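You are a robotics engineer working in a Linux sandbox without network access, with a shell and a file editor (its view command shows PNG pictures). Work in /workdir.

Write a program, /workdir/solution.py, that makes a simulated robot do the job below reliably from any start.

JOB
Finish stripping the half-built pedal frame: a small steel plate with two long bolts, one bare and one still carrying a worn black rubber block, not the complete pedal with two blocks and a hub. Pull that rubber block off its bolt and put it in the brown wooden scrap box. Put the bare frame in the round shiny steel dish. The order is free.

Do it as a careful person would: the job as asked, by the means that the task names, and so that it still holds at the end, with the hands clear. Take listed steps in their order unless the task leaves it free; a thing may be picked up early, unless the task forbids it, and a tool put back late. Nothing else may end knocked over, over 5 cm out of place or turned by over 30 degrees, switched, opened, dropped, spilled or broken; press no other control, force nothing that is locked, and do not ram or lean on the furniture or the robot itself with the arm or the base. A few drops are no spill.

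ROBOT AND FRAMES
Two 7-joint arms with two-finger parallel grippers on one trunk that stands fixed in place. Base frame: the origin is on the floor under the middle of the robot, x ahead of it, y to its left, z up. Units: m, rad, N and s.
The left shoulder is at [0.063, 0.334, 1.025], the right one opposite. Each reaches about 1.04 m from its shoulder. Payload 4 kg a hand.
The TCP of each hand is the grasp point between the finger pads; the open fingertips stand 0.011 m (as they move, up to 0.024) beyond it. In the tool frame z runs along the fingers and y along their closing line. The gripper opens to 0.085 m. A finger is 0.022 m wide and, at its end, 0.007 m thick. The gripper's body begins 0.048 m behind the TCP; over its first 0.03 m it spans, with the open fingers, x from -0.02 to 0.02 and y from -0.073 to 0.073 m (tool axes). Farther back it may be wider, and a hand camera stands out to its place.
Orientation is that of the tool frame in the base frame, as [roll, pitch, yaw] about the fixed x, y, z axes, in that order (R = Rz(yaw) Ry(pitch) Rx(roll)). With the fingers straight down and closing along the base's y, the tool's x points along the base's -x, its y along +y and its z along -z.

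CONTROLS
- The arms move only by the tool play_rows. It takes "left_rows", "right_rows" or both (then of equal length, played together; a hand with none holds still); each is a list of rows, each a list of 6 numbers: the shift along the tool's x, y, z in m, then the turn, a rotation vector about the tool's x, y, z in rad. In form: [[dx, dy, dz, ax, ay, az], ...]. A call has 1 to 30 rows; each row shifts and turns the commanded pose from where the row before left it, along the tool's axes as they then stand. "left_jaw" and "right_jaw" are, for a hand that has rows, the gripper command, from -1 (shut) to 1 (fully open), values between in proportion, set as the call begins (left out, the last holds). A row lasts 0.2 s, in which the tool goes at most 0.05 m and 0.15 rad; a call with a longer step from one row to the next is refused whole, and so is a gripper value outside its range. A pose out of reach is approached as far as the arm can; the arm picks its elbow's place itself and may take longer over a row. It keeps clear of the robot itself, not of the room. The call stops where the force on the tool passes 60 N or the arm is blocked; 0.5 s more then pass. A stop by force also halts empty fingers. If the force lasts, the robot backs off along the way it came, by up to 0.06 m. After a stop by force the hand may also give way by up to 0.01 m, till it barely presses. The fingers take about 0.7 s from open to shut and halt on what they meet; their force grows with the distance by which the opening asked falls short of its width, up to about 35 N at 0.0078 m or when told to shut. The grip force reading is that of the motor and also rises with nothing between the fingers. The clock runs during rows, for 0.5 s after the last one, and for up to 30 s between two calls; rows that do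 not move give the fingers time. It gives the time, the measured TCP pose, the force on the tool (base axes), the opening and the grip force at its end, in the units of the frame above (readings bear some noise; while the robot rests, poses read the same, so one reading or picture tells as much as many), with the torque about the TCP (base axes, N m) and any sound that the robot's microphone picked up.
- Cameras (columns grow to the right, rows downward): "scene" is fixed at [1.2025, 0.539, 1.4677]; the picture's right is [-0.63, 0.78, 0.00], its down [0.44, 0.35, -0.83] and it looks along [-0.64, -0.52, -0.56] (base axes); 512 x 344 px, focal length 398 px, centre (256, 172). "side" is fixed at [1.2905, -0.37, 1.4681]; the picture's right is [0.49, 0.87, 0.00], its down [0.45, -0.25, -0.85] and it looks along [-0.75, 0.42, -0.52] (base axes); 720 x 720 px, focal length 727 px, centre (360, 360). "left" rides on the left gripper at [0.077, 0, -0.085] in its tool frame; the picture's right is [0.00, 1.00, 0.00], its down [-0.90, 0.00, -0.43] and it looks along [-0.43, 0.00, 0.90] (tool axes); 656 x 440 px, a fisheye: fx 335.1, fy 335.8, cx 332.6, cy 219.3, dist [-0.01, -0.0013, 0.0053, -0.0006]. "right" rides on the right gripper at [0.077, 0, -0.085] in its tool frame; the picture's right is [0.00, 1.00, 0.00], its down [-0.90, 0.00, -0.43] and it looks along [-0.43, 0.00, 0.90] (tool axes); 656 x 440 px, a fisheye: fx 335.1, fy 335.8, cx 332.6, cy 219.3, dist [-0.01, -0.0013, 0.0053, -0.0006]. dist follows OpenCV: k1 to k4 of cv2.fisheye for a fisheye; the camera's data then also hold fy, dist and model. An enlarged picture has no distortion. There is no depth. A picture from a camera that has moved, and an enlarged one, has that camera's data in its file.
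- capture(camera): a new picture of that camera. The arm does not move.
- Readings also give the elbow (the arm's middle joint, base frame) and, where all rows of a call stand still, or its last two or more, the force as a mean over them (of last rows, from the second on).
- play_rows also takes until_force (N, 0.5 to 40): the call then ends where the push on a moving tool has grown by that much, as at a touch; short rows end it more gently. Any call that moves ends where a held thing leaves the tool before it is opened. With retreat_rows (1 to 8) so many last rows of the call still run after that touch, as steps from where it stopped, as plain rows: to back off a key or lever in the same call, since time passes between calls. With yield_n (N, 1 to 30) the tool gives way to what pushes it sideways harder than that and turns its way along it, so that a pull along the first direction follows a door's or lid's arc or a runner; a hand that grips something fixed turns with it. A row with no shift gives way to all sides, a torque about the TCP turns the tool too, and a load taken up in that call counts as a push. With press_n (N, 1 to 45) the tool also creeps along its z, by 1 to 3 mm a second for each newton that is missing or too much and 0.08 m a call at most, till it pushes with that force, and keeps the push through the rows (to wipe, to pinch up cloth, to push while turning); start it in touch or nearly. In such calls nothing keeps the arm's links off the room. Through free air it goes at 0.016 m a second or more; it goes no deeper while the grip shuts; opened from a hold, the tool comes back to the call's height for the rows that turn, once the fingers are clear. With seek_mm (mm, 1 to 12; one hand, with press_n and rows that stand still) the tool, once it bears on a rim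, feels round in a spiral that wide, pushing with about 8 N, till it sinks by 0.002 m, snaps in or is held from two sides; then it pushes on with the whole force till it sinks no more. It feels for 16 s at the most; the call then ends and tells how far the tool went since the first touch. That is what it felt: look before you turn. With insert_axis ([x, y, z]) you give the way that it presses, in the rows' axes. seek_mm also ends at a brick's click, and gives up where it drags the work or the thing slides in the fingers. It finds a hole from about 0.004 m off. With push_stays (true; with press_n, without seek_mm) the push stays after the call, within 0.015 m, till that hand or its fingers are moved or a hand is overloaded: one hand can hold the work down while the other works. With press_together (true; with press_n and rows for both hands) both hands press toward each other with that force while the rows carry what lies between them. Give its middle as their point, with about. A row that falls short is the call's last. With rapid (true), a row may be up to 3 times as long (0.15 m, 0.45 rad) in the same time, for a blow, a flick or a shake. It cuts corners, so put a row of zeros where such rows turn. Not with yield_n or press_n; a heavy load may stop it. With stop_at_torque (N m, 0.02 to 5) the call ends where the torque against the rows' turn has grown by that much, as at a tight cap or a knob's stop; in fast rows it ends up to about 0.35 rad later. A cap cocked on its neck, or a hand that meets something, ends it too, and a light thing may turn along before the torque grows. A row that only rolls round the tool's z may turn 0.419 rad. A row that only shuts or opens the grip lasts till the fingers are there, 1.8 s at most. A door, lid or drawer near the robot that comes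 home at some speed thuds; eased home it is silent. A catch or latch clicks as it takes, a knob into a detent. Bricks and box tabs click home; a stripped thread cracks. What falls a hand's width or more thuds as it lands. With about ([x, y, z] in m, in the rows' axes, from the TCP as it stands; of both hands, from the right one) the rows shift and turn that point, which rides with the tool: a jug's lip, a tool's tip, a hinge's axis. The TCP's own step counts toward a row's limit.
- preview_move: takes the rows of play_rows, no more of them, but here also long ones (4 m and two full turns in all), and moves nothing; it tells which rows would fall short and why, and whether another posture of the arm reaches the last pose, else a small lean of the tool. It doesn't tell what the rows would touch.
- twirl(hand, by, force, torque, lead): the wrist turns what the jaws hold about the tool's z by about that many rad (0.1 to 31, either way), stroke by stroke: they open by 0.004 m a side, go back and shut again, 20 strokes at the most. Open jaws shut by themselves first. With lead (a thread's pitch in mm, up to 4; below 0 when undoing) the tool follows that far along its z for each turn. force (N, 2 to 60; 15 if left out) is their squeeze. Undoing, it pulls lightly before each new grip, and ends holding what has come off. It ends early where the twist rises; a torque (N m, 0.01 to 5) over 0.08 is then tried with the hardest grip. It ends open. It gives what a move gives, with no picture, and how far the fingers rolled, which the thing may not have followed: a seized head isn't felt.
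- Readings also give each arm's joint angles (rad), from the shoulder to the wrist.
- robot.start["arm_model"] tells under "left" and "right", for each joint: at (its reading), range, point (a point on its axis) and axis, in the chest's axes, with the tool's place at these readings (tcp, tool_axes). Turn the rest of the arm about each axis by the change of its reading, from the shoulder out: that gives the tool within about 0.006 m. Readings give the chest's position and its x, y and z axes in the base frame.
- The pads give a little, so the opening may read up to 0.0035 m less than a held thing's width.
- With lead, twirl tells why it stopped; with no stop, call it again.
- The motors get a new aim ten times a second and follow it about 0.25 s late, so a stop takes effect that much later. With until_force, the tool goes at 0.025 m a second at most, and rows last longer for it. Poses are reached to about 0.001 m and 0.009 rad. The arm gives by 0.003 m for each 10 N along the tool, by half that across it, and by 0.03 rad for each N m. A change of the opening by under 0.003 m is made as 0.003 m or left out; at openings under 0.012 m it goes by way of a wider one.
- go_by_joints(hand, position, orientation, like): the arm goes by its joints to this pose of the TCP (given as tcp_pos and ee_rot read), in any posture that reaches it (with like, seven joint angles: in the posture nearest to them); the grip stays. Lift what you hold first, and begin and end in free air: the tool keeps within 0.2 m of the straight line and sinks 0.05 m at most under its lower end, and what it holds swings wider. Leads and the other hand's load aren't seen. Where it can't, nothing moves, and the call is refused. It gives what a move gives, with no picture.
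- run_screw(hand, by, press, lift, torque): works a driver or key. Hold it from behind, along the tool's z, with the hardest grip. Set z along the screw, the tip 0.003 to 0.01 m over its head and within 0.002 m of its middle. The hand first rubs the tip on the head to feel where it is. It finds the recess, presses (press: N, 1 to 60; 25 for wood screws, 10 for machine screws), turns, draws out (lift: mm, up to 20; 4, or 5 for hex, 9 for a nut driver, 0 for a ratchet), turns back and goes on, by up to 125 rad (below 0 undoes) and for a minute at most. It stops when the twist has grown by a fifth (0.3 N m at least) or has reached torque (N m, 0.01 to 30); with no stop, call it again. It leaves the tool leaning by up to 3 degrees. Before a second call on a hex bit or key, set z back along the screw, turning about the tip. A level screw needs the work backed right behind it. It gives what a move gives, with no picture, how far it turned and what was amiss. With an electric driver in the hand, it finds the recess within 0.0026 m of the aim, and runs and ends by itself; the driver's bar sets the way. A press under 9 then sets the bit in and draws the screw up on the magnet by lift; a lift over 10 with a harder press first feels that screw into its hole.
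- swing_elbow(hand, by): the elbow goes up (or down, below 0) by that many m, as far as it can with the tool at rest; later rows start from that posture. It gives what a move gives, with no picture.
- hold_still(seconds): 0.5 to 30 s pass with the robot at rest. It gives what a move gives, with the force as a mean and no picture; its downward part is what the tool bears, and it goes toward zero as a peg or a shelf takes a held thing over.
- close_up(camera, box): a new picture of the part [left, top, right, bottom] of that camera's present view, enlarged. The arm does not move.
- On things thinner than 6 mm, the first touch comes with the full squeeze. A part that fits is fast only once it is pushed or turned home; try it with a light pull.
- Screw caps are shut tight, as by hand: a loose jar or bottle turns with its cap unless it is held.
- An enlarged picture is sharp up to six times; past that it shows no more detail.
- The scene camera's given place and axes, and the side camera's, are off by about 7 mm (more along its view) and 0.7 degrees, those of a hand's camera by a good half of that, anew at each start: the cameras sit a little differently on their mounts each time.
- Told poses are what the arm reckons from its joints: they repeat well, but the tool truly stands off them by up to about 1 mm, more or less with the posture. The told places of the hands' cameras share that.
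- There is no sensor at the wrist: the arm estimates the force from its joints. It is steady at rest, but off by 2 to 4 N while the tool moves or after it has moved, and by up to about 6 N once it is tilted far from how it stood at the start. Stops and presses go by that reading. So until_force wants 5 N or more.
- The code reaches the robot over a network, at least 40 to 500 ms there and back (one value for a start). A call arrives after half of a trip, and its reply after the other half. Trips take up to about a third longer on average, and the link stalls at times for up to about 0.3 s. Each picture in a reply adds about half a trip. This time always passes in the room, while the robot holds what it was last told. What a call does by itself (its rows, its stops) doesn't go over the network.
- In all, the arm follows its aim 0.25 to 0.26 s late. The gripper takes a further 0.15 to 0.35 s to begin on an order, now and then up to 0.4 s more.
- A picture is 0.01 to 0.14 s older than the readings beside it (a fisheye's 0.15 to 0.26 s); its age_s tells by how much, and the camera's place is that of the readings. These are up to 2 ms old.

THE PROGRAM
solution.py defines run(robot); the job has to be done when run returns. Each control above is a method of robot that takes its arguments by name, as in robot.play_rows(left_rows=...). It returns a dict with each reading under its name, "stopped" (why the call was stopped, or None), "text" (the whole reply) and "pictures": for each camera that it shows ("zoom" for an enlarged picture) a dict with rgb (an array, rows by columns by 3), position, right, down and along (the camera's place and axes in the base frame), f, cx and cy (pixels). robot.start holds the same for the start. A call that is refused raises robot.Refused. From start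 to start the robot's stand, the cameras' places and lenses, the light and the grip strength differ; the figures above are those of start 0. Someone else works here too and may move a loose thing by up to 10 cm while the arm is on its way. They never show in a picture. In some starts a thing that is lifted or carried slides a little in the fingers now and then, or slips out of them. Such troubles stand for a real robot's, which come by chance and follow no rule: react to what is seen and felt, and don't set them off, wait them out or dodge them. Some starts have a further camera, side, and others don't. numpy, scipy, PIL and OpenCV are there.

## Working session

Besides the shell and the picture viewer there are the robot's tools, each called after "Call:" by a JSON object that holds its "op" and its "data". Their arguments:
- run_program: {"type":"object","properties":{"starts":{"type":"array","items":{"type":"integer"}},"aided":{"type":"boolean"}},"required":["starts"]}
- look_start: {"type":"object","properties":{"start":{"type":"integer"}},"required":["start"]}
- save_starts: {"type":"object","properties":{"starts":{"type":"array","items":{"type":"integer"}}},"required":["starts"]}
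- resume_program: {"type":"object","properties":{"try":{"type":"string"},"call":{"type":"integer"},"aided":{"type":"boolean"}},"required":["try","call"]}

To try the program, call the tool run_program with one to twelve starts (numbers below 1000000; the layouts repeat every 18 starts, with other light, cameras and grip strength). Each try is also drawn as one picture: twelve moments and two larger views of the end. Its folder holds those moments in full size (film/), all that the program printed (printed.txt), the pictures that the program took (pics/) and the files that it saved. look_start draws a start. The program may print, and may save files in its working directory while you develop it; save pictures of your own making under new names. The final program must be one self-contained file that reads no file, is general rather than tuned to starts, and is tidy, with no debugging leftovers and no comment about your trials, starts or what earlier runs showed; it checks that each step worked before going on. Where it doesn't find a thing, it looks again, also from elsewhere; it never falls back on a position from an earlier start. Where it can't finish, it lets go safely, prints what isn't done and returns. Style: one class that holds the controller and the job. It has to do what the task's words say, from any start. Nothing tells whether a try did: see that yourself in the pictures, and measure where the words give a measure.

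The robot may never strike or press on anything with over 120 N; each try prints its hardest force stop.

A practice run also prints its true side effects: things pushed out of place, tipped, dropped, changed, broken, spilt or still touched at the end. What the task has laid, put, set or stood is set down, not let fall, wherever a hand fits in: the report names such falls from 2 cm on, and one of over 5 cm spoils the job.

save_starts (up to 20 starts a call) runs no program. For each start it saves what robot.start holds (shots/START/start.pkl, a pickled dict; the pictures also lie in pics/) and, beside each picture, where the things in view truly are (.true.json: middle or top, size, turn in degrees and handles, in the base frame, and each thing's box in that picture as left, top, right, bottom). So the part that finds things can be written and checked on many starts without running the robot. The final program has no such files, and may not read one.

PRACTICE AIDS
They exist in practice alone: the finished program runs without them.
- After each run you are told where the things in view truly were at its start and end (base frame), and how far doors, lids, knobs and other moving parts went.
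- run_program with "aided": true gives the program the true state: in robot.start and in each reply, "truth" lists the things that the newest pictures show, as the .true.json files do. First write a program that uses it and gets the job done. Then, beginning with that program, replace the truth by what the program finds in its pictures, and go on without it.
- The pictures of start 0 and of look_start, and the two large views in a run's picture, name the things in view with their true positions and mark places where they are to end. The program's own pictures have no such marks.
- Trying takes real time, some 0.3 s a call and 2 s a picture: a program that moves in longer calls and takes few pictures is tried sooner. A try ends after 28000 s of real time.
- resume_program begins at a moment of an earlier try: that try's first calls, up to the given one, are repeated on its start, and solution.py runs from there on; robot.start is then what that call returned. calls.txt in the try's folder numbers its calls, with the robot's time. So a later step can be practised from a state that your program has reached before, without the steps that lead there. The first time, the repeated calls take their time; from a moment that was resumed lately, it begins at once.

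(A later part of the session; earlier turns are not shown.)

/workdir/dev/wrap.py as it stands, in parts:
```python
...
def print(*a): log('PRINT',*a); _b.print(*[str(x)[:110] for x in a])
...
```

```bash
cd /workdir && sed -n 420,760p solution.py
```

```text
        span = arm_span(hand, *self.pose(hand))
        length = np.linalg.norm(span)
        along = min((UPPER_ARM ** 2 - FOREARM ** 2 + length ** 2) / (2 * length), UPPER_ARM)
        top = SHOULDER[2] + (along * span[2] + np.sqrt(UPPER_ARM ** 2 - along ** 2) * np.hypot(*span[:2])) / length
        sag = float(top - self.readings[f"{hand}_elbow"][2])
        if sag > 0.04:
            with suppress(self.robot.Refused):
                self.act("swing_elbow", hand=hand, by=sag)

    def unwind(self, hand, axes):
        """Roll a steep hand back if the short way round to these axes would take its last joint to the stop."""
        wound, (position, tool) = SIDE[hand] * self.readings[f"{hand}_joint angles"][6], self.pose(hand)
        if tool[2, 2] < -0.7 and abs(wound + Rotation.from_matrix(tool.T @ axes).as_rotvec()[2]) > ROLL_RANGE:
            self.move(hand, position, tool @ turn([0, 0, -wound]))

    def glide(self, hand, position, axes):
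        """Go towards a far pose in short legs, with the elbow kept up."""
        self.unwind(hand, axes)
        start, end = self.pose(hand), (position, axes)
        legs = steps_between(start, end, 0.2, 0.6)
        for leg in range(legs):
            self.move(hand, *between(start, end, (leg + 1) / legs))
            self.raise_elbow(hand)

    def posture(self, hand, position, axes):
        """Joint angles that give a pose with the elbow up and leave every joint some room, or None."""
        start = self.robot.start
        arm = {name: np.array(values) for name, values in start["arm_model"][hand].items()}
        chest = np.array(start["chest axes"])
        position, axes = chest @ (position - start["chest position"]), chest @ axes

        def misses(angles):
            tcp, tool = arm["tcp"], arm["tool_axes"].T
            for point, swing in zip(arm["point"][::-1], turn(arm["axis"] * (angles - arm["at"])[:, None])[::-1]):
                tcp, tool = point + swing @ (tcp - point), swing @ tool
            return np.r_[tcp - position, 0.2 * (tool - axes).ravel(), POSTURE_WEIGHTS * (angles - EASY_POSTURE)]

        fits = [least_squares(misses, np.r_[EASY_POSTURE[:4], wrist], bounds=(arm["range"] + [0.15, -0.15]).T,
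                              max_nfev=40) for wrist in product((-1.5, 1.5), (-1, 1), (-1.5, 1.5))]
        best = min(fits, key=lambda fit: fit.cost)
        return best.x.tolist() if np.linalg.norm(best.fun[:12]) < 0.002 else None

    def turn_hand(self, hand, goal, axes):
        """Go by the joints to high over a goal, as far as the arm reaches, in a posture that can go on to it."""
        self.rise(hand, TURNING_HEIGHT)
        above = np.r_[goal[:2], max(goal[2], self.table + TURNING_HEIGHT)]
        span = arm_span(hand, above, axes)
        above[:2] -= span[:2] * max(1 - EASY_REACH / np.linalg.norm(span), 0)
        with suppress(self.robot.Refused):
            self.act("go_by_joints", hand=hand, like=self.posture(hand, goal, axes) or EASY_POSTURE,
                     position=above.tolist(), orientation=Rotation.from_matrix(axes).as_euler("xyz").tolist())

    def travel(self, hand, position, axes, height=TRAVEL_HEIGHT):
        """Go to a pose by way of a height that is clear of the things; failing that, in a fresh posture."""
        above = np.r_[position[:2], max(position[2], self.table + height)]
        for attempt in range(2):
            if self.reached(hand, position, axes):
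                return
            self.rise(hand, height)
            if attempt:
                self.turn_hand(hand, position, axes)
            self.glide(hand, above, axes)
            if self.reached(hand, above, axes) and not self.reached(hand, position, axes):
                self.move(hand, position, axes)
        if not self.reached(hand, position, axes):
            raise Setback(f"the {hand} hand did not get to where it was sent")

    def listed_pose(self, hand, pose):
        """The position and the axes that one of the listed poses means for a hand."""
        x, y, height, azimuth, pitch = pose
        return np.array([x, y * SIDE[hand], self.table + height]), aim(rad(azimuth) * SIDE[hand], rad(pitch))

    def take_pose(self, hand, pose):
        self.travel(hand, *self.listed_pose(hand, pose))

    def touch_down(self, hand, depth):
        """Lower the hand till it meets something at the same height twice, then ease off."""
        goal, last = self.position(hand) - depth * UP, np.inf
        for _ in range(8):
            if not self.move(hand, goal, step=0.0012, until_force=6):
                break
            height = self.position(hand)[2]
            if abs(height - last) < 0.0015:
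                self.shift(hand, 0.001 * UP)
                return
            last = height
            self.shift(hand, 0.004 * UP)
        raise Setback(f"the {hand} hand felt nothing firm below it")

    def fits(self, hand, position, axes, opening=GRASP_OPENING, spare=(), margin=0.012):
        """Whether a pose is in reach and keeps the hand clear of the known things, but those spared."""
        points = np.vstack(hand_parts(opening)) @ axes.T + position
        if np.linalg.norm(arm_span(hand, position, axes)) > WRIST_REACH \
                or axes[:, 2] @ heading(-SIDE[hand] * rad(37)) < -0.15 or points[:, 2].min() < self.table - 0.003:
            return False
        points = points[points[:, 2] < self.table + BOX_HEIGHT + margin]
        for key, thing in self.things.items():
            gaps = points[:, None] - (self.shapes[thing.name].cloud @ turn(thing.yaw * UP).T + thing.place)
            if key not in spare and ((np.hypot(gaps[..., 0], gaps[..., 1]) < margin) & (gaps[..., 2] < margin)).any():
                return False
        return True

    # ------------------------------------------------------------------ gripping

    def set_opening(self, hand, opening):
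        self.call("play_rows", **{f"{hand}_rows": [[0] * 6], f"{hand}_jaw": 2 * opening / FULL_OPENING - 1})

    def grip(self, hand, middle, axes, **notes):
        """Shut the fingers on a thing with this middle and these axes, and make sure that they hold it.

        The notes give its key, the part gripped, and the shape and the hand's pitch with which it rests.
        """
        before, (position, tool) = self.opening(hand), self.pose(hand)
        self.set_opening(hand, 0)
        self.held[hand] = SimpleNamespace(middle=(middle - position) @ tool, axes=tool.T @ axes, **notes)
        if not self.holds(hand):
            del self.held[hand]
            self.set_opening(hand, before)
            raise Setback(f"the {hand} hand missed the {notes['part']}")

    def holds(self, hand):
        narrowest, widest = GRIP_WIDTHS[self.held[hand].part]
        return narrowest < self.opening(hand) < widest

    def held_pose(self, hand):
        """The middle and the axes of what a hand holds."""
        position, tool = self.pose(hand)
        return position + tool @ self.held[hand].middle, tool @ self.held[hand].axes

    def note_let_go(self, hand):
        """Note that a hand's load now lies somewhere below it; gives the grip that it had."""
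        place = np.r_[self.held_pose(hand)[0][:2], self.table]
        grip = self.held.pop(hand)
        self.things[grip.key] = SimpleNamespace(name=grip.rest, place=place, yaw=0.0)
        return grip

    def release(self, hand):
        self.note_let_go(hand)
        self.set_opening(hand, self.opening(hand) + 0.012)
        self.back_off(hand)

    # ------------------------------------------------------------------ seeing

    def make_view(self, hand, picture):
        """A hand camera's picture with its geometry and a mask of what the hands leave clear.

        The other hand is left unmasked while it holds the pedal, which is then in front of it.
        """
        view = SimpleNamespace(
            hand=hand, edges={}, log_rgb=np.log(np.float32(picture["rgb"]) + 15),
            told_origin=np.array(picture["position"]),
            told_axes=np.column_stack([picture[k] for k in ("right", "down", "along")]),
            focus=np.float32([picture["f"], picture["fy"]]),
            centre=np.float32([picture["cx"], picture["cy"]]), distortion=[float(k) for k in picture["dist"]])
        mount(view, self.camera_error[hand])
        rows, columns = np.indices(view.log_rgb.shape[:2])
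        hidden = np.uint8(np.hypot(columns - view.centre[0], rows - view.centre[1]) > 1.02 * view.focus[0])
        offering = OTHER[hand] in self.held and self.held[OTHER[hand]].key == "pedal"
        for owner in (hand,) if offering else SIDE:
            for part in hand_parts(self.opening(owner))[:7 if owner == hand else None]:
                cloud = part @ self.axes(owner).T + self.position(owner)
                cloud = cloud[(cloud - view.origin) @ view.axes[:, 2] > 0.01]
                if len(cloud):
                    cv2.fillConvexPoly(hidden, cv2.convexHull(np.int32(project(view, cloud))), 1)
        margin = 9 if self.camera_error[hand].any() else 27
        view.clear = np.float32(1 - cv2.dilate(hidden, np.ones((margin, margin), np.uint8)))
        return view

    def look(self, hand):
        return self.make_view(hand, self.call("capture", camera=hand)["pictures"][hand])

    def survey(self):
        """Views of the whole workspace, taken by the hands that are empty."""
        views = []
        for hand in SIDE:
            if hand not in self.held:
                for pose in SURVEY_POSES:
                    self.take_pose(hand, pose)
                    views.append(self.look(hand))
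                self.take_pose(hand, PARK_POSE)
        return views

    def find_table(self, views):
        """Take the height of the level plane on which the views agree best as the table's."""
        def agreement(height):
            tops = [top_view(view, height, 0.005) for view in views]
            return sum((a.texture * b.texture * a.valid * b.valid).sum() for a, b in combinations(tops, 2))

        self.table = max(np.arange(0.55, min(view.origin[2] for view in views) - 0.2, 0.006), key=agreement)

    def calibrate(self, views):
        """Fit the cameras' mounting errors and the table's height to spots seen in two views."""
        tops = [top_view(view, self.table, 0.0015) for view in views]
        pairs = [pair for pair in (shared_spots(a, b) for a, b in combinations(tops, 2)) if pair]

        def misses(guess):
            for view in views:
                mount(view, guess[:6] if view.hand == "left" else guess[6:12])
            gaps = [guess[:12] / np.tile([0.004] * 3 + [0.007] * 3, 2)]
            for pair in pairs:
                hits = []
                for view, rays in pair:
                    rays = rays @ view.axes.T
                    hits.append(view.origin + rays * ((guess[12] - view.origin[2]) / rays[:, 2:]))
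                gaps.append((hits[0] - hits[1])[:, :2].ravel() / 0.001)
            return np.concatenate(gaps)

        guess = np.r_[self.camera_error["left"], self.camera_error["right"], self.table]
        for tolerance in (3, 0.7):
            guess = least_squares(misses, guess, loss="cauchy", f_scale=tolerance, x_scale=0.003).x
        if (np.abs(misses(guess)) < 1).sum() < 300:
            raise Setback("the pictures do not agree on where the table is")
        self.camera_error, self.table = {"left": guess[:6], "right": guess[6:12]}, guess[12]

    def refine(self, name, place, yaw, views, reach=0.006, share=0.65):
        """The best pose of a shape near a guess, as a thing with its score and the views used."""
        shape = self.shapes[name]
        size = np.abs(shape.cloud[:, :2]).max()
        steps = np.c_[lattice((-1, 1), (-1, 1), count=7), np.zeros(49)]
        for sigma in (2.0, 2.0, 1.0, 1.0, 1.0):
            yaws = yaw + np.linspace(-1, 1, 5) * reach / size if shape.period else [yaw]
            scores = np.array([match(shape, a, place, views, steps * reach, sigma, share=share) for a in yaws])
            i, j = np.unravel_index(scores.argmax(), scores.shape)
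            yaw, place, reach = yaws[i], place + steps[j] * reach, reach * 0.55
        return SimpleNamespace(name=name, place=place, yaw=wrap(yaw), score=scores.max(), views=views)

    def search(self, name, middle, half, views, count=4, earlier=()):
        """The best few poses of a shape in a level rectangle, the best first.

        With earlier views, it goes for what fits better now than it did in them.
        """
        shape = self.shapes[name]
        yaws = np.arange(0, shape.period or 1e-3, rad(5 if name == "box" else 15))
        step = np.clip(min(np.linalg.norm(view.origin - middle) for view in views) / 70, 0.002, 0.005)
        tiles = np.ceil(np.array(half) / 0.07).astype(int)
        size = np.array(half) / tiles
        x, y = np.meshgrid(*(np.arange(-s, s, step) for s in size))
        shifts = np.column_stack([x.ravel(), y.ravel(), np.zeros(x.size)])

        def score_map(place, pictures):
            return np.array([match(shape, a, place, pictures, shifts, 2.0, 2).reshape(x.shape) for a in yaws])

        rough = []
        for tile in np.ndindex(*tiles):
            place = middle + np.r_[size * (2 * np.array(tile) + 1 - tiles), 0]
            scores = score_map(place, views) - (np.maximum(score_map(place, earlier), 0) if earlier else 0)
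            for a, i, j in np.argwhere(scores == maximum_filter(scores, size=(3, 5, 5))):
                rough.append((scores[a, i, j], place + [x[i, j], y[i, j], 0], yaws[a]))
        rough = sorted(rough, key=lambda pose: -pose[0])[:count]
        return sorted((self.refine(name, *pose[1:], views) for pose in rough), key=lambda thing: -thing.score)

    def search_workspace(self, name, views, count=4, earlier=()):
        return self.search(name, np.r_[WORKSPACE_MIDDLE, self.table], WORKSPACE_HALF, views, count, earlier)

    def earlier_views(self, name):
        """Views from before a shape can have been there; the upright pedal is there from the first."""
        return [] if name == "upright pedal" else self.first_views

    def gain(self, thing):
        """How much better an outline fits now than it did before its thing can have been there."""
        earlier = self.earlier_views(thing.name)
        return thing.score - (match(self.shapes[thing.name], thing.yaw, thing.place, earlier)[0] if earlier else 0)

    def may_be_ours(self, thing):
        """Whether a fit is clear of the box and the dish, and is not to something that lay there all along."""
        points = self.shapes[thing.name].cloud @ turn(thing.yaw * UP).T + thing.place
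        from_dish = np.linalg.norm((points - self.things["dish"].place)[:, :2], axis=1).min()
        return not self.in_box(points, 0.004).any() and from_dish > DISH_FLOOR_RADIUS \
            and self.gain(thing) > 0.3 * thing.score

    def is_good(self, thing):
        """Whether a fit is good enough to act on; on an upright pedal the block must fit by itself, too."""
        if thing.name == "upright pedal":
            foot = thing.place + turn(thing.yaw * UP) @ BLOCK_MIDDLE - BLOCK_LENGTH / 2 * UP
            if match(self.shapes["upright block"], thing.yaw, foot, thing.views)[0] < 0.5:
                return False
        return thing.score > GOOD_FIT[thing.name]

    def in_box(self, points, inset=BOX_WALL):
        """Whether points lie within the outline of the box, by default over its floor."""
        box = self.things["box"]
        return (np.abs((points - box.place) @ turn(box.yaw * UP))[..., :2] < BOX_HALF - inset).all(axis=-1)

    def find_container(self, name, views=None):
        """Find the box or the dish anywhere in the workspace, in these views or else in new ones."""
        for _ in range(2):
            thing = self.search_workspace(name, views or self.survey(), 3)[0]
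            if thing.score > GOOD_FIT[name]:
                self.things[name] = thing
                return
            views = None
        raise Setback(f"the {name} was not found")

    def container_stands(self, hand, name):
        """Look whether the box or the dish is still in its place; if it is not, find it again."""
        known, views = self.things[name], [self.look(hand)]
        thing = max((self.refine(name, guess.place, guess.yaw, views, share=0.35)
                     for guess in (known, *self.search(name, known.place, (0.13, 0.13), views))),
                    key=lambda fit: fit.score)
        if thing.score < GOOD_FIT[name]:
            self.find_container(name, views + self.survey())
        else:
            self.things[name] = thing
        return np.linalg.norm(self.things[name].place - known.place) < 0.008

    def close_views(self, hand, place):
        """Two views of a place from near by and from different sides, by that hand if it can."""
        views = []
        for viewer, inward in product((hand, OTHER[hand]), (20, 65, -20, 100)):
            axes = aim(-SIDE[viewer] * rad(inward), rad(42))
            position = place + 0.04 * UP - axes @ (CAMERA_PLACE + 0.25 * CLEAR_SIGHT)
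            if len(views) < 2 and viewer not in self.held and self.fits(viewer, position, axes):
                if OTHER[viewer] not in self.held:
                    self.take_pose(OTHER[viewer], PARK_POSE)
                self.travel(viewer, position, axes)
                views.append(self.look(viewer))
        return views

    def inspect(self, hand, key, place):
        """Look closely at a place for the pedal, the block or the frame; gives the thing or None."""
        views = self.close_views(hand, place)
        for half in (0.045, 0.13) if views else ():
            fits = [self.search(name, place, (half, half), views)[0] for name in LOOKS[key]]
            fits = [thing for thing in fits if self.is_good(thing) and self.may_be_ours(thing)]
            if fits:
                return max(fits, key=lambda thing: thing.score)
        return None

    def find_anywhere(self, hand, key):
        """Survey the workspace for the pedal, the block or the frame, and inspect the likeliest places."""
        views = self.survey()
        fits = [thing for name in LOOKS[key]
                for thing in self.search_workspace(name, views, 6, self.earlier_views(name))
                if thing.score > 0.5 * GOOD_FIT[name] and self.may_be_ours(thing)]
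        tried = []
        for thing in sorted(fits, key=self.gain, reverse=True):
            if len(tried) < 3 and all(np.linalg.norm(thing.place - place) > 0.05 for place in tried):
                tried.append(thing.place)
                found = self.inspect(hand, key, thing.place)
                if found:
                    return found
```

```bash
cd /workdir && sed -n 760,1100p solution.py
```

```text
                    return found
        return None

    def locate(self, key):
        """Find the pedal, the block or the frame: where it was last known, else anywhere."""
        hand, known = "left" if key == "frame" else "right", self.things.get(key)
        thing = self.inspect(hand, key, known.place) if known else None
        if not thing:
            self.things.pop(key, None)
            thing = self.find_anywhere(hand, key)
        if thing:
            self.things[key] = thing
        return thing

    def frame_is_in_dish(self):
        """Look into the dish from two sides for the bare frame."""
        dish = self.things["dish"]
        views = self.close_views("left", dish.place)
        dish = self.search("dish", dish.place, (0.13, 0.13), views)[0]
        if dish.score > GOOD_FIT["dish"]:
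            self.things["dish"] = dish
        fits = [self.search(name, self.things["dish"].place + DISH_FLOOR * UP, (0.02, 0.02), views)[0]
                for name in LOOKS["frame"]]
        return any(thing.score > 0.9 * GOOD_FIT[thing.name] for thing in fits)

    def look_at_hold(self):
        """See from the left hand how the pedal has slid and turned between the right hand's pads."""
        view, grip, (middle, axes) = self.look("left"), self.held["right"], self.held_pose("right")
        steps = np.c_[np.zeros(41 ** 2), lattice((-0.5, 0.5), (-1, 1), count=41)]
        tilt, slide = 0.0, np.zeros(3)
        for reach, swing, sigma in ((0.06, rad(32), 2.0), (0.005, rad(4), 1.0)):
            fits = []
            for angle in tilt + np.linspace(-swing, swing, 17):
                tilted, slides = axes @ turn([angle, 0, 0]), slide + reach * steps
                local = SimpleNamespace(**{**vars(view), "origin": (view.origin - middle) @ tilted + FRAME_MIDDLE,
                                           "axes": tilted.T @ view.axes})
                scores = match(self.shapes["upright pedal"], 0, np.zeros(3), [local], slides, sigma)
                scores -= np.linalg.norm(slides * [0, 3, 1], axis=1) + 0.15 * abs(angle)
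                fits.append((scores.max(), angle, slides[scores.argmax()]))
            score, tilt, slide = max(fits, key=lambda fit: fit[0])
        if score > HOLD_FIT:
            grip.axes = grip.axes @ turn([tilt, 0, 0])
            grip.middle = grip.middle + grip.axes @ slide

    # ------------------------------------------------------------------ picking up

    def grasp_pose(self, thing, twist, pitch):
        """The tool's pose that takes a thing at its anchor; where that is low, one just over the table."""
        axes, anchor = aim(thing.yaw + twist, pitch), self.shapes[thing.name].anchor
        room = (anchor[2] - PAD_HALF * abs(np.cos(pitch))) / np.sin(pitch)
        position = thing.place + turn(thing.yaw * UP) @ anchor
        position -= (fingertip(PLATE_WIDTH) - min(room, 0.012)) * axes[:, 2]
        return position + (0.006 * UP if anchor[2] < LOW_GRASP else 0), axes

    def ways_to_pick(self, key):
        """Each hand, twist and pitch that takes a thing with a grip that can also set it down, the best first.

        They come with the notes on that grip. The bench serves as a stop on the way to the target.
        """
        thing = self.things[key]
        hands = ("left", "right") if key == "frame" else ("right", "left")
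        targets = dict.fromkeys((TARGETS[key], "bench"))
        for target, (name, part, twists, pitches, rest, change) in product(targets, GRASPS):
            for hand, twist, pitch in product(hands, rad(twists), rad(pitches)) if name == thing.name else ():
                position, axes = self.grasp_pose(thing, twist, pitch)
                notes = {"key": key, "part": part, "rest": rest, "pitch": pitch + rad(change),
                         "ready": target != "bench" or (hand, name) == ("right", "upright pedal")}
                grip = SimpleNamespace(middle=(thing.place + self.shapes[name].middle - position) @ axes, **notes)
                path = position, position - 0.05 * axes[:, 2], position + 0.11 * UP
                if all(self.fits(hand, point, axes, spare=[key]) for point in path) \
                        and self.plan_place(hand, grip, target) and self.posture(hand, position, axes):
                    yield hand, twist, pitch, notes

    def approach(self, hand, key, twist, pitch):
        """Bring the open fingers round a thing, with a last look on the way."""
        known = self.things[key]
        position, axes = self.grasp_pose(known, twist, pitch)
        self.take_pose(OTHER[hand], PARK_POSE)
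        self.turn_hand(hand, position, axes)
        self.set_opening(hand, GRASP_OPENING)
        self.travel(hand, position - 0.065 * axes[:, 2] + 0.015 * UP, axes, LIFT_HEIGHT)
        view = self.look(hand)
        seen = self.refine(known.name, known.place, known.yaw, [view], 0.004, share=0.45)
        if seen.score < 0.75 * GOOD_FIT[known.name] or np.linalg.norm(seen.place - known.place) > 0.006:
            raise Setback(f"the {known.name} is not where it was")
        self.things[key] = self.refine(known.name, known.place, known.yaw, known.views + [view], 0.003)
        position, axes = self.grasp_pose(self.things[key], twist, pitch)
        self.go(hand, position - 0.04 * axes[:, 2], axes)
        self.go(hand, position, axes, step=0.005, until_force=12)

    def pick(self, key):
        """Take the pedal, the block or the frame up; a way that has failed twice makes room for the next."""
        name = self.things[key].name
        ways = list(islice(self.ways_to_pick(key), self.failures[name] // 2 + 1))
        if not ways:
            raise Setback(f"no hand can get at the {name}")
        hand, twist, pitch, notes = ways[-1]
        with self.counting_failures(name):
            self.approach(hand, key, twist, pitch)
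        thing, shape = self.things[key], self.shapes[name]
        if shape.anchor[2] < LOW_GRASP:
            self.touch_down(hand, 0.026)
            growth = fingertip(np.mean(GRIP_WIDTHS[notes["part"]])) - fingertip(GRASP_OPENING)
            self.shift(hand, (growth * np.sin(pitch) - 0.001) * UP)
        self.grip(hand, thing.place + shape.middle, turn(thing.yaw * UP), **notes)
        del self.things[key]
        self.rise(hand, LIFT_HEIGHT)

    def fetch(self, key):
        """Find a thing and pick it up. One that has fallen may instead have come apart or found its place."""
        known = self.things.get(key)
        if self.locate(key):
            self.pick(key)
        elif key == "pedal" and self.locate("frame") or key == "frame" and self.frame_is_in_dish() \
                or key == "block" and known and self.in_box(known.place):
            del self.to_do[key]
        else:
            raise Setback(f"the {key} was not found")

    # ------------------------------------------------------------------ pulling the block off

    def plate_pose(self):
        """The left hand's pose that takes the held pedal by its plate, between the block and the bare bolt."""
        middle, axes = self.held_pose("right")
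        top, ahead = axes[:, 0] * np.sign(axes[2, 0]), axes[:, 1] * -np.sign(axes[1, 1])
        position = middle + axes @ ([-0.0045, 0, PLATE_HEIGHT] - FRAME_MIDDLE) - 0.013 * ahead
        return position, np.column_stack([top, np.cross(ahead, top), ahead])

    def take_plate(self):
        """Hold the pedal out with its bolts level and towards the robot, and take its plate from the left."""
        grip = self.held["right"]
        grip.ready = False
        meeting = (np.r_[np.clip(self.bench[:2] - [0.025, 0], *MEETING_AREA), self.table + TRAVEL_HEIGHT],
                   aim(rad(97) - grip.pitch, 0) @ turn([0, 0, -np.pi / 2]))
        self.travel("right", *meeting)
        middle, attitude = self.held_pose("right")
        self.set_opening("left", 0.03)
        position, axes = self.plate_pose()
        self.travel("left", position - 0.07 * axes[:, 2], axes)
        self.look_at_hold()
        has_slid = steps_between(self.held_pose("right"), (middle, attitude), 0.012, 0.1) > 1
        if has_slid:
            tool = attitude @ grip.axes.T
            self.go("right", middle - tool @ grip.middle, tool, step=0.01)
            self.look_at_hold()
        position, axes = self.plate_pose()
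        self.go("left", position - 0.04 * axes[:, 2], axes)
        self.go("left", position, axes, step=0.005, until_force=12)
        self.grip("left", *self.held_pose("right"), key="pedal", part="plate faces", rest="lying frame",
                  pitch=np.pi / 2, ready=False)
        if has_slid:
            self.renew_grip(*meeting)

    def renew_grip(self, position, axes):
        """While the left hand has the plate, let the right hand take the block afresh, in this pose."""
        old = self.held.pop("right")
        self.set_opening("right", RELEASE_OPENING)
        self.go("right", position, axes, step=0.005, until_force=12)
        self.grip("right", *self.held_pose("left"), key="pedal", part="block", rest=old.rest, pitch=old.pitch,
                  ready=False)

    def spread(self, by, count):
        """Move the hands' aims apart along the bolts, each by half, whatever load they bear."""
        self.act("play_rows", **{
            f"{hand}_rows": [[*(-SIDE[hand] * by / 2 / count * grip.axes[:, 2]).tolist(), 0, 0, 0]] * count
            for hand, grip in self.held.items()})

    def gap(self):
        """How far the block has come along its bolt."""
        (block_end, axes), (plate_end, _) = self.held_pose("right"), self.held_pose("left")
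        return (block_end - plate_end) @ axes[:, 2]

    def pull_apart(self):
        """Pull harder step by step till the block leaves its seat, then draw it clear of the bolt's tip."""
        pulled = self.gap()
        while self.gap() < 0.015:
            if pulled > 0.055:
                self.spread(self.gap() - pulled, 4)
                raise Setback("the block does not come off")
            self.spread(0.006, 2)
            pulled += 0.006
        self.spread(BOLT_TOP + 0.02 - pulled, 10)
        if self.gap() < BOLT_TOP + 0.005:
            raise Setback("the block is not clear of its bolt")
        block, frame = self.held["right"], self.held["left"]
        block.middle = block.middle + block.axes @ (BLOCK_MIDDLE - FRAME_MIDDLE)
        block.key, block.rest, block.pitch, frame.key = "block", "lying block", block.pitch + rad(80), "frame"
        block.ready = frame.ready = True
        del self.to_do["pedal"]
        self.back_off("left")
        self.shift("right", [0.1, -0.01, 0], step=0.02)  # in from the table's edge

    # ------------------------------------------------------------------ setting down

    def plan_place(self, hand, grip, target):
        """The tool's pose that rests a held thing on the bench, in the dish or in the box, or None.

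        In the box it goes towards one end, off the top of the heap; less far each time that the way was blocked.
        """
        floor, height, _, best = LANDINGS[target]
        place, yaw = (self.bench, 0) if target == "bench" else (self.things[target].place, self.things[target].yaw)
        spare = {*TARGETS, target} - {"box"}
        backs = (*BOX_SPOTS[self.failures["box"]:], 0) if target == "box" else (0,)
        ways = product(rad(range(0, 51, 10)), yaw + rad(range(0, 360, 15)), backs)
        ways = sorted(ways, key=lambda way: way[0] + abs(wrap(way[1] + SIDE[hand] * rad(best))) / 5)
        for tilt, azimuth, back in ways:
            axes, spot = aim(azimuth, grip.pitch - tilt), place - back * heading(azimuth + SIDE[hand] * rad(10))
            position = spot + (floor + self.shapes[grip.rest].middle[2]) * UP - axes @ grip.middle
            above = np.r_[position[:2], self.table + height]
            poses = (above, axes), (above, aim(azimuth, min(grip.pitch, VIEW_PITCH))), (position + 0.003 * UP, axes)
            if (not back or self.in_box(spot - (BLOCK_LENGTH / 2 + 0.006) * heading(azimuth))) \
                    and all(self.fits(hand, *pose, RELEASE_OPENING, spare, margin=0.007) for pose in poses):
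                return position, axes
        return None

    def set_down(self, hand, target):
        """Carry what a hand holds over the target, lower it till it rests, and let go."""
        grip, (_, height, feel, _) = self.held[hand], LANDINGS[target]
        for _ in range(4):
            pose = self.plan_place(hand, grip, target)
            if not pose:
                raise Setback(f"the {hand} hand cannot reach the {target}")
            position, axes = pose
            above = np.r_[position[:2], self.table + height]
            self.travel(hand, above, aim(azimuth_of(axes), min(grip.pitch, VIEW_PITCH)), max(height, LIFT_HEIGHT))
            if target == "bench" or self.container_stands(hand, target):
                break
        else:
            raise Setback(f"the {target} does not stay in its place")
        position, axes = self.plan_place(hand, grip, target) or pose
        self.travel(hand, np.r_[position[:2], above[2]], axes, height)
        first_try = not self.failures[target]
        with self.counting_failures(target):
            self.go(hand, position + feel * UP, axes, step=0.005, until_force=12)
            self.touch_down(hand, feel + 0.035)
            if target == "dish" and first_try and self.position(hand)[2] > position[2] + 0.015:
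                raise Setback("the frame met something above the floor of the dish")
        self.release(hand)
        self.rise(hand, height)

    def put_block_in_box(self, hand):
        """Lay the block in the box, and make sure that the box was round it when it was let go."""
        self.set_down(hand, "box")
        self.travel(hand, self.position(hand), aim(azimuth_of(self.axes(hand)), VIEW_PITCH), LANDINGS["box"][1])
        self.container_stands(hand, "box")
        if not self.in_box(self.things["block"].place):
            raise Setback("the block was set down outside the box")
        del self.to_do["block"]

    def put_frame_in_dish(self, hand):
        self.set_down(hand, "dish")
        if not self.frame_is_in_dish():
            raise Setback("the frame is not to be seen in the dish")
        del self.to_do["frame"]

    # ------------------------------------------------------------------ the job

    def get_bearings(self):
        """Find the table, calibrate the cameras, and find the box, the dish and the pedal."""
        self.table = min(self.robot.start[f"{hand}_tcp_pos"][2] for hand in SIDE) - SURVEY_POSES[0][2]
        self.first_views = self.first_views or [
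            self.make_view(hand, self.robot.start["pictures"][hand]) for hand in SIDE]
        for hand in SIDE:
            self.turn_hand(hand, *self.listed_pose(hand, FIRST_POSE))
        for hand in SIDE:
            self.take_pose(hand, SURVEY_POSES[0])
        self.first_views += [self.look(hand) for hand in SIDE]
        self.find_table(self.first_views)
        views = self.survey()
        for _ in range(2):
            self.calibrate(self.first_views + views)
        self.find_container("box", views)
        self.find_container("dish", views)
        self.things["pedal"] = self.search_workspace("upright pedal", views)[0]
        self.first_views = views
        pedal = self.locate("pedal")
        if not pedal:
            raise Setback("the pedal was not found")
        self.bench = pedal.place
        self.pick("pedal")

    def next_step(self):
        """Do what comes next, going by what the hands hold and what is still to do."""
        hand, grip = next(iter(self.held.items()), (None, None))
        if self.bench is None:
            self.get_bearings()
        elif not grip:
            self.fetch(next(iter(self.to_do)))
        elif grip.key == "pedal" and len(self.held) == 2:
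            self.pull_apart()
        elif not grip.ready:
            self.set_down(hand, "bench")
        elif grip.key == "pedal":
            self.take_plate()
        elif grip.key == "block":
            self.put_block_in_box(hand)
        else:
            self.put_frame_in_dish(hand)

    def clear_empty_hands(self):
        """Take the hands that hold nothing away from the things."""
        for hand in SIDE:
            if hand not in self.held:
                if self.position(hand)[2] < self.table + PARK_POSE[2] - 0.06:
                    self.back_off(hand)
                self.take_pose(hand, PARK_POSE)

    def wind_up(self):
        """Set down whatever is still held, on the bench or else where it is, and take both hands away."""
        if len(self.held) == 2 and "pedal" in self.to_do:
            self.release("left")
        for hand in list(self.held):
            with suppress(Setback, self.robot.Refused):
                self.clear_empty_hands()
                self.set_down(hand, "bench")
            if hand in self.held:
                self.touch_down(hand, self.position(hand)[2] - self.table)
                self.release(hand)
        self.clear_empty_hands()

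    def run(self):
        steps, step = 0, self.next_step
        while self.to_do and steps < MAX_STEPS:
            steps += 1
            try:
                step()
                step = self.next_step
            except (Setback, self.robot.Refused) as setback:
                print(f"Setback: {setback}")
                step = self.clear_empty_hands
        try:
            self.wind_up()
        except (Setback, self.robot.Refused) as setback:
            print(f"Setback while clearing the hands: {setback}")
        print("Not done: " + "; ".join(self.to_do.values()) + "." if self.to_do
              else "Done: the block is in the scrap box and the frame is in the dish.")


def run(robot):
    PedalJob(robot).run()
```

```bash
cd /workdir && awk 'length>120{print FILENAME": "FNR": "length}' solution.py; python -m pyflakes solution.py 2>&1 | head; python - <<'E'
import ast,re
s=open('solution.py').read()
t=ast.parse(s)
names=set()
for n in ast.walk(t):
    if isinstance(n,(ast.FunctionDef,ast.ClassDef)): names.add(n.name)
    if isinstance(n,ast.Name) and isinstance(n.ctx,ast.Store): names.add(n.id)
    if isinstance(n,ast.alias): names.add(n.asname or n.name)
    if isinstance(n,ast.arg): names.add(n.arg)
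    if isinstance(n,ast.Attribute) and isinstance(n.ctx,ast.Store): names.add(n.attr)
for k in sorted(names):
    if len(re.findall(r'\b'+k+r'\b',s))<2: print('once:',k)
E
grep -n -i -E "truth|open\(|debug|trial|start [0-9]|pickle" solution.py; ls; ls runs | tail -3
```

```text
python3.13: No module named pyflakes
once: __init__
__pycache__
dev
pics
runs
shots
show.py
solution.py
src
src_v1
src_v2
start0
036_start7
036_start8
036_start9
```

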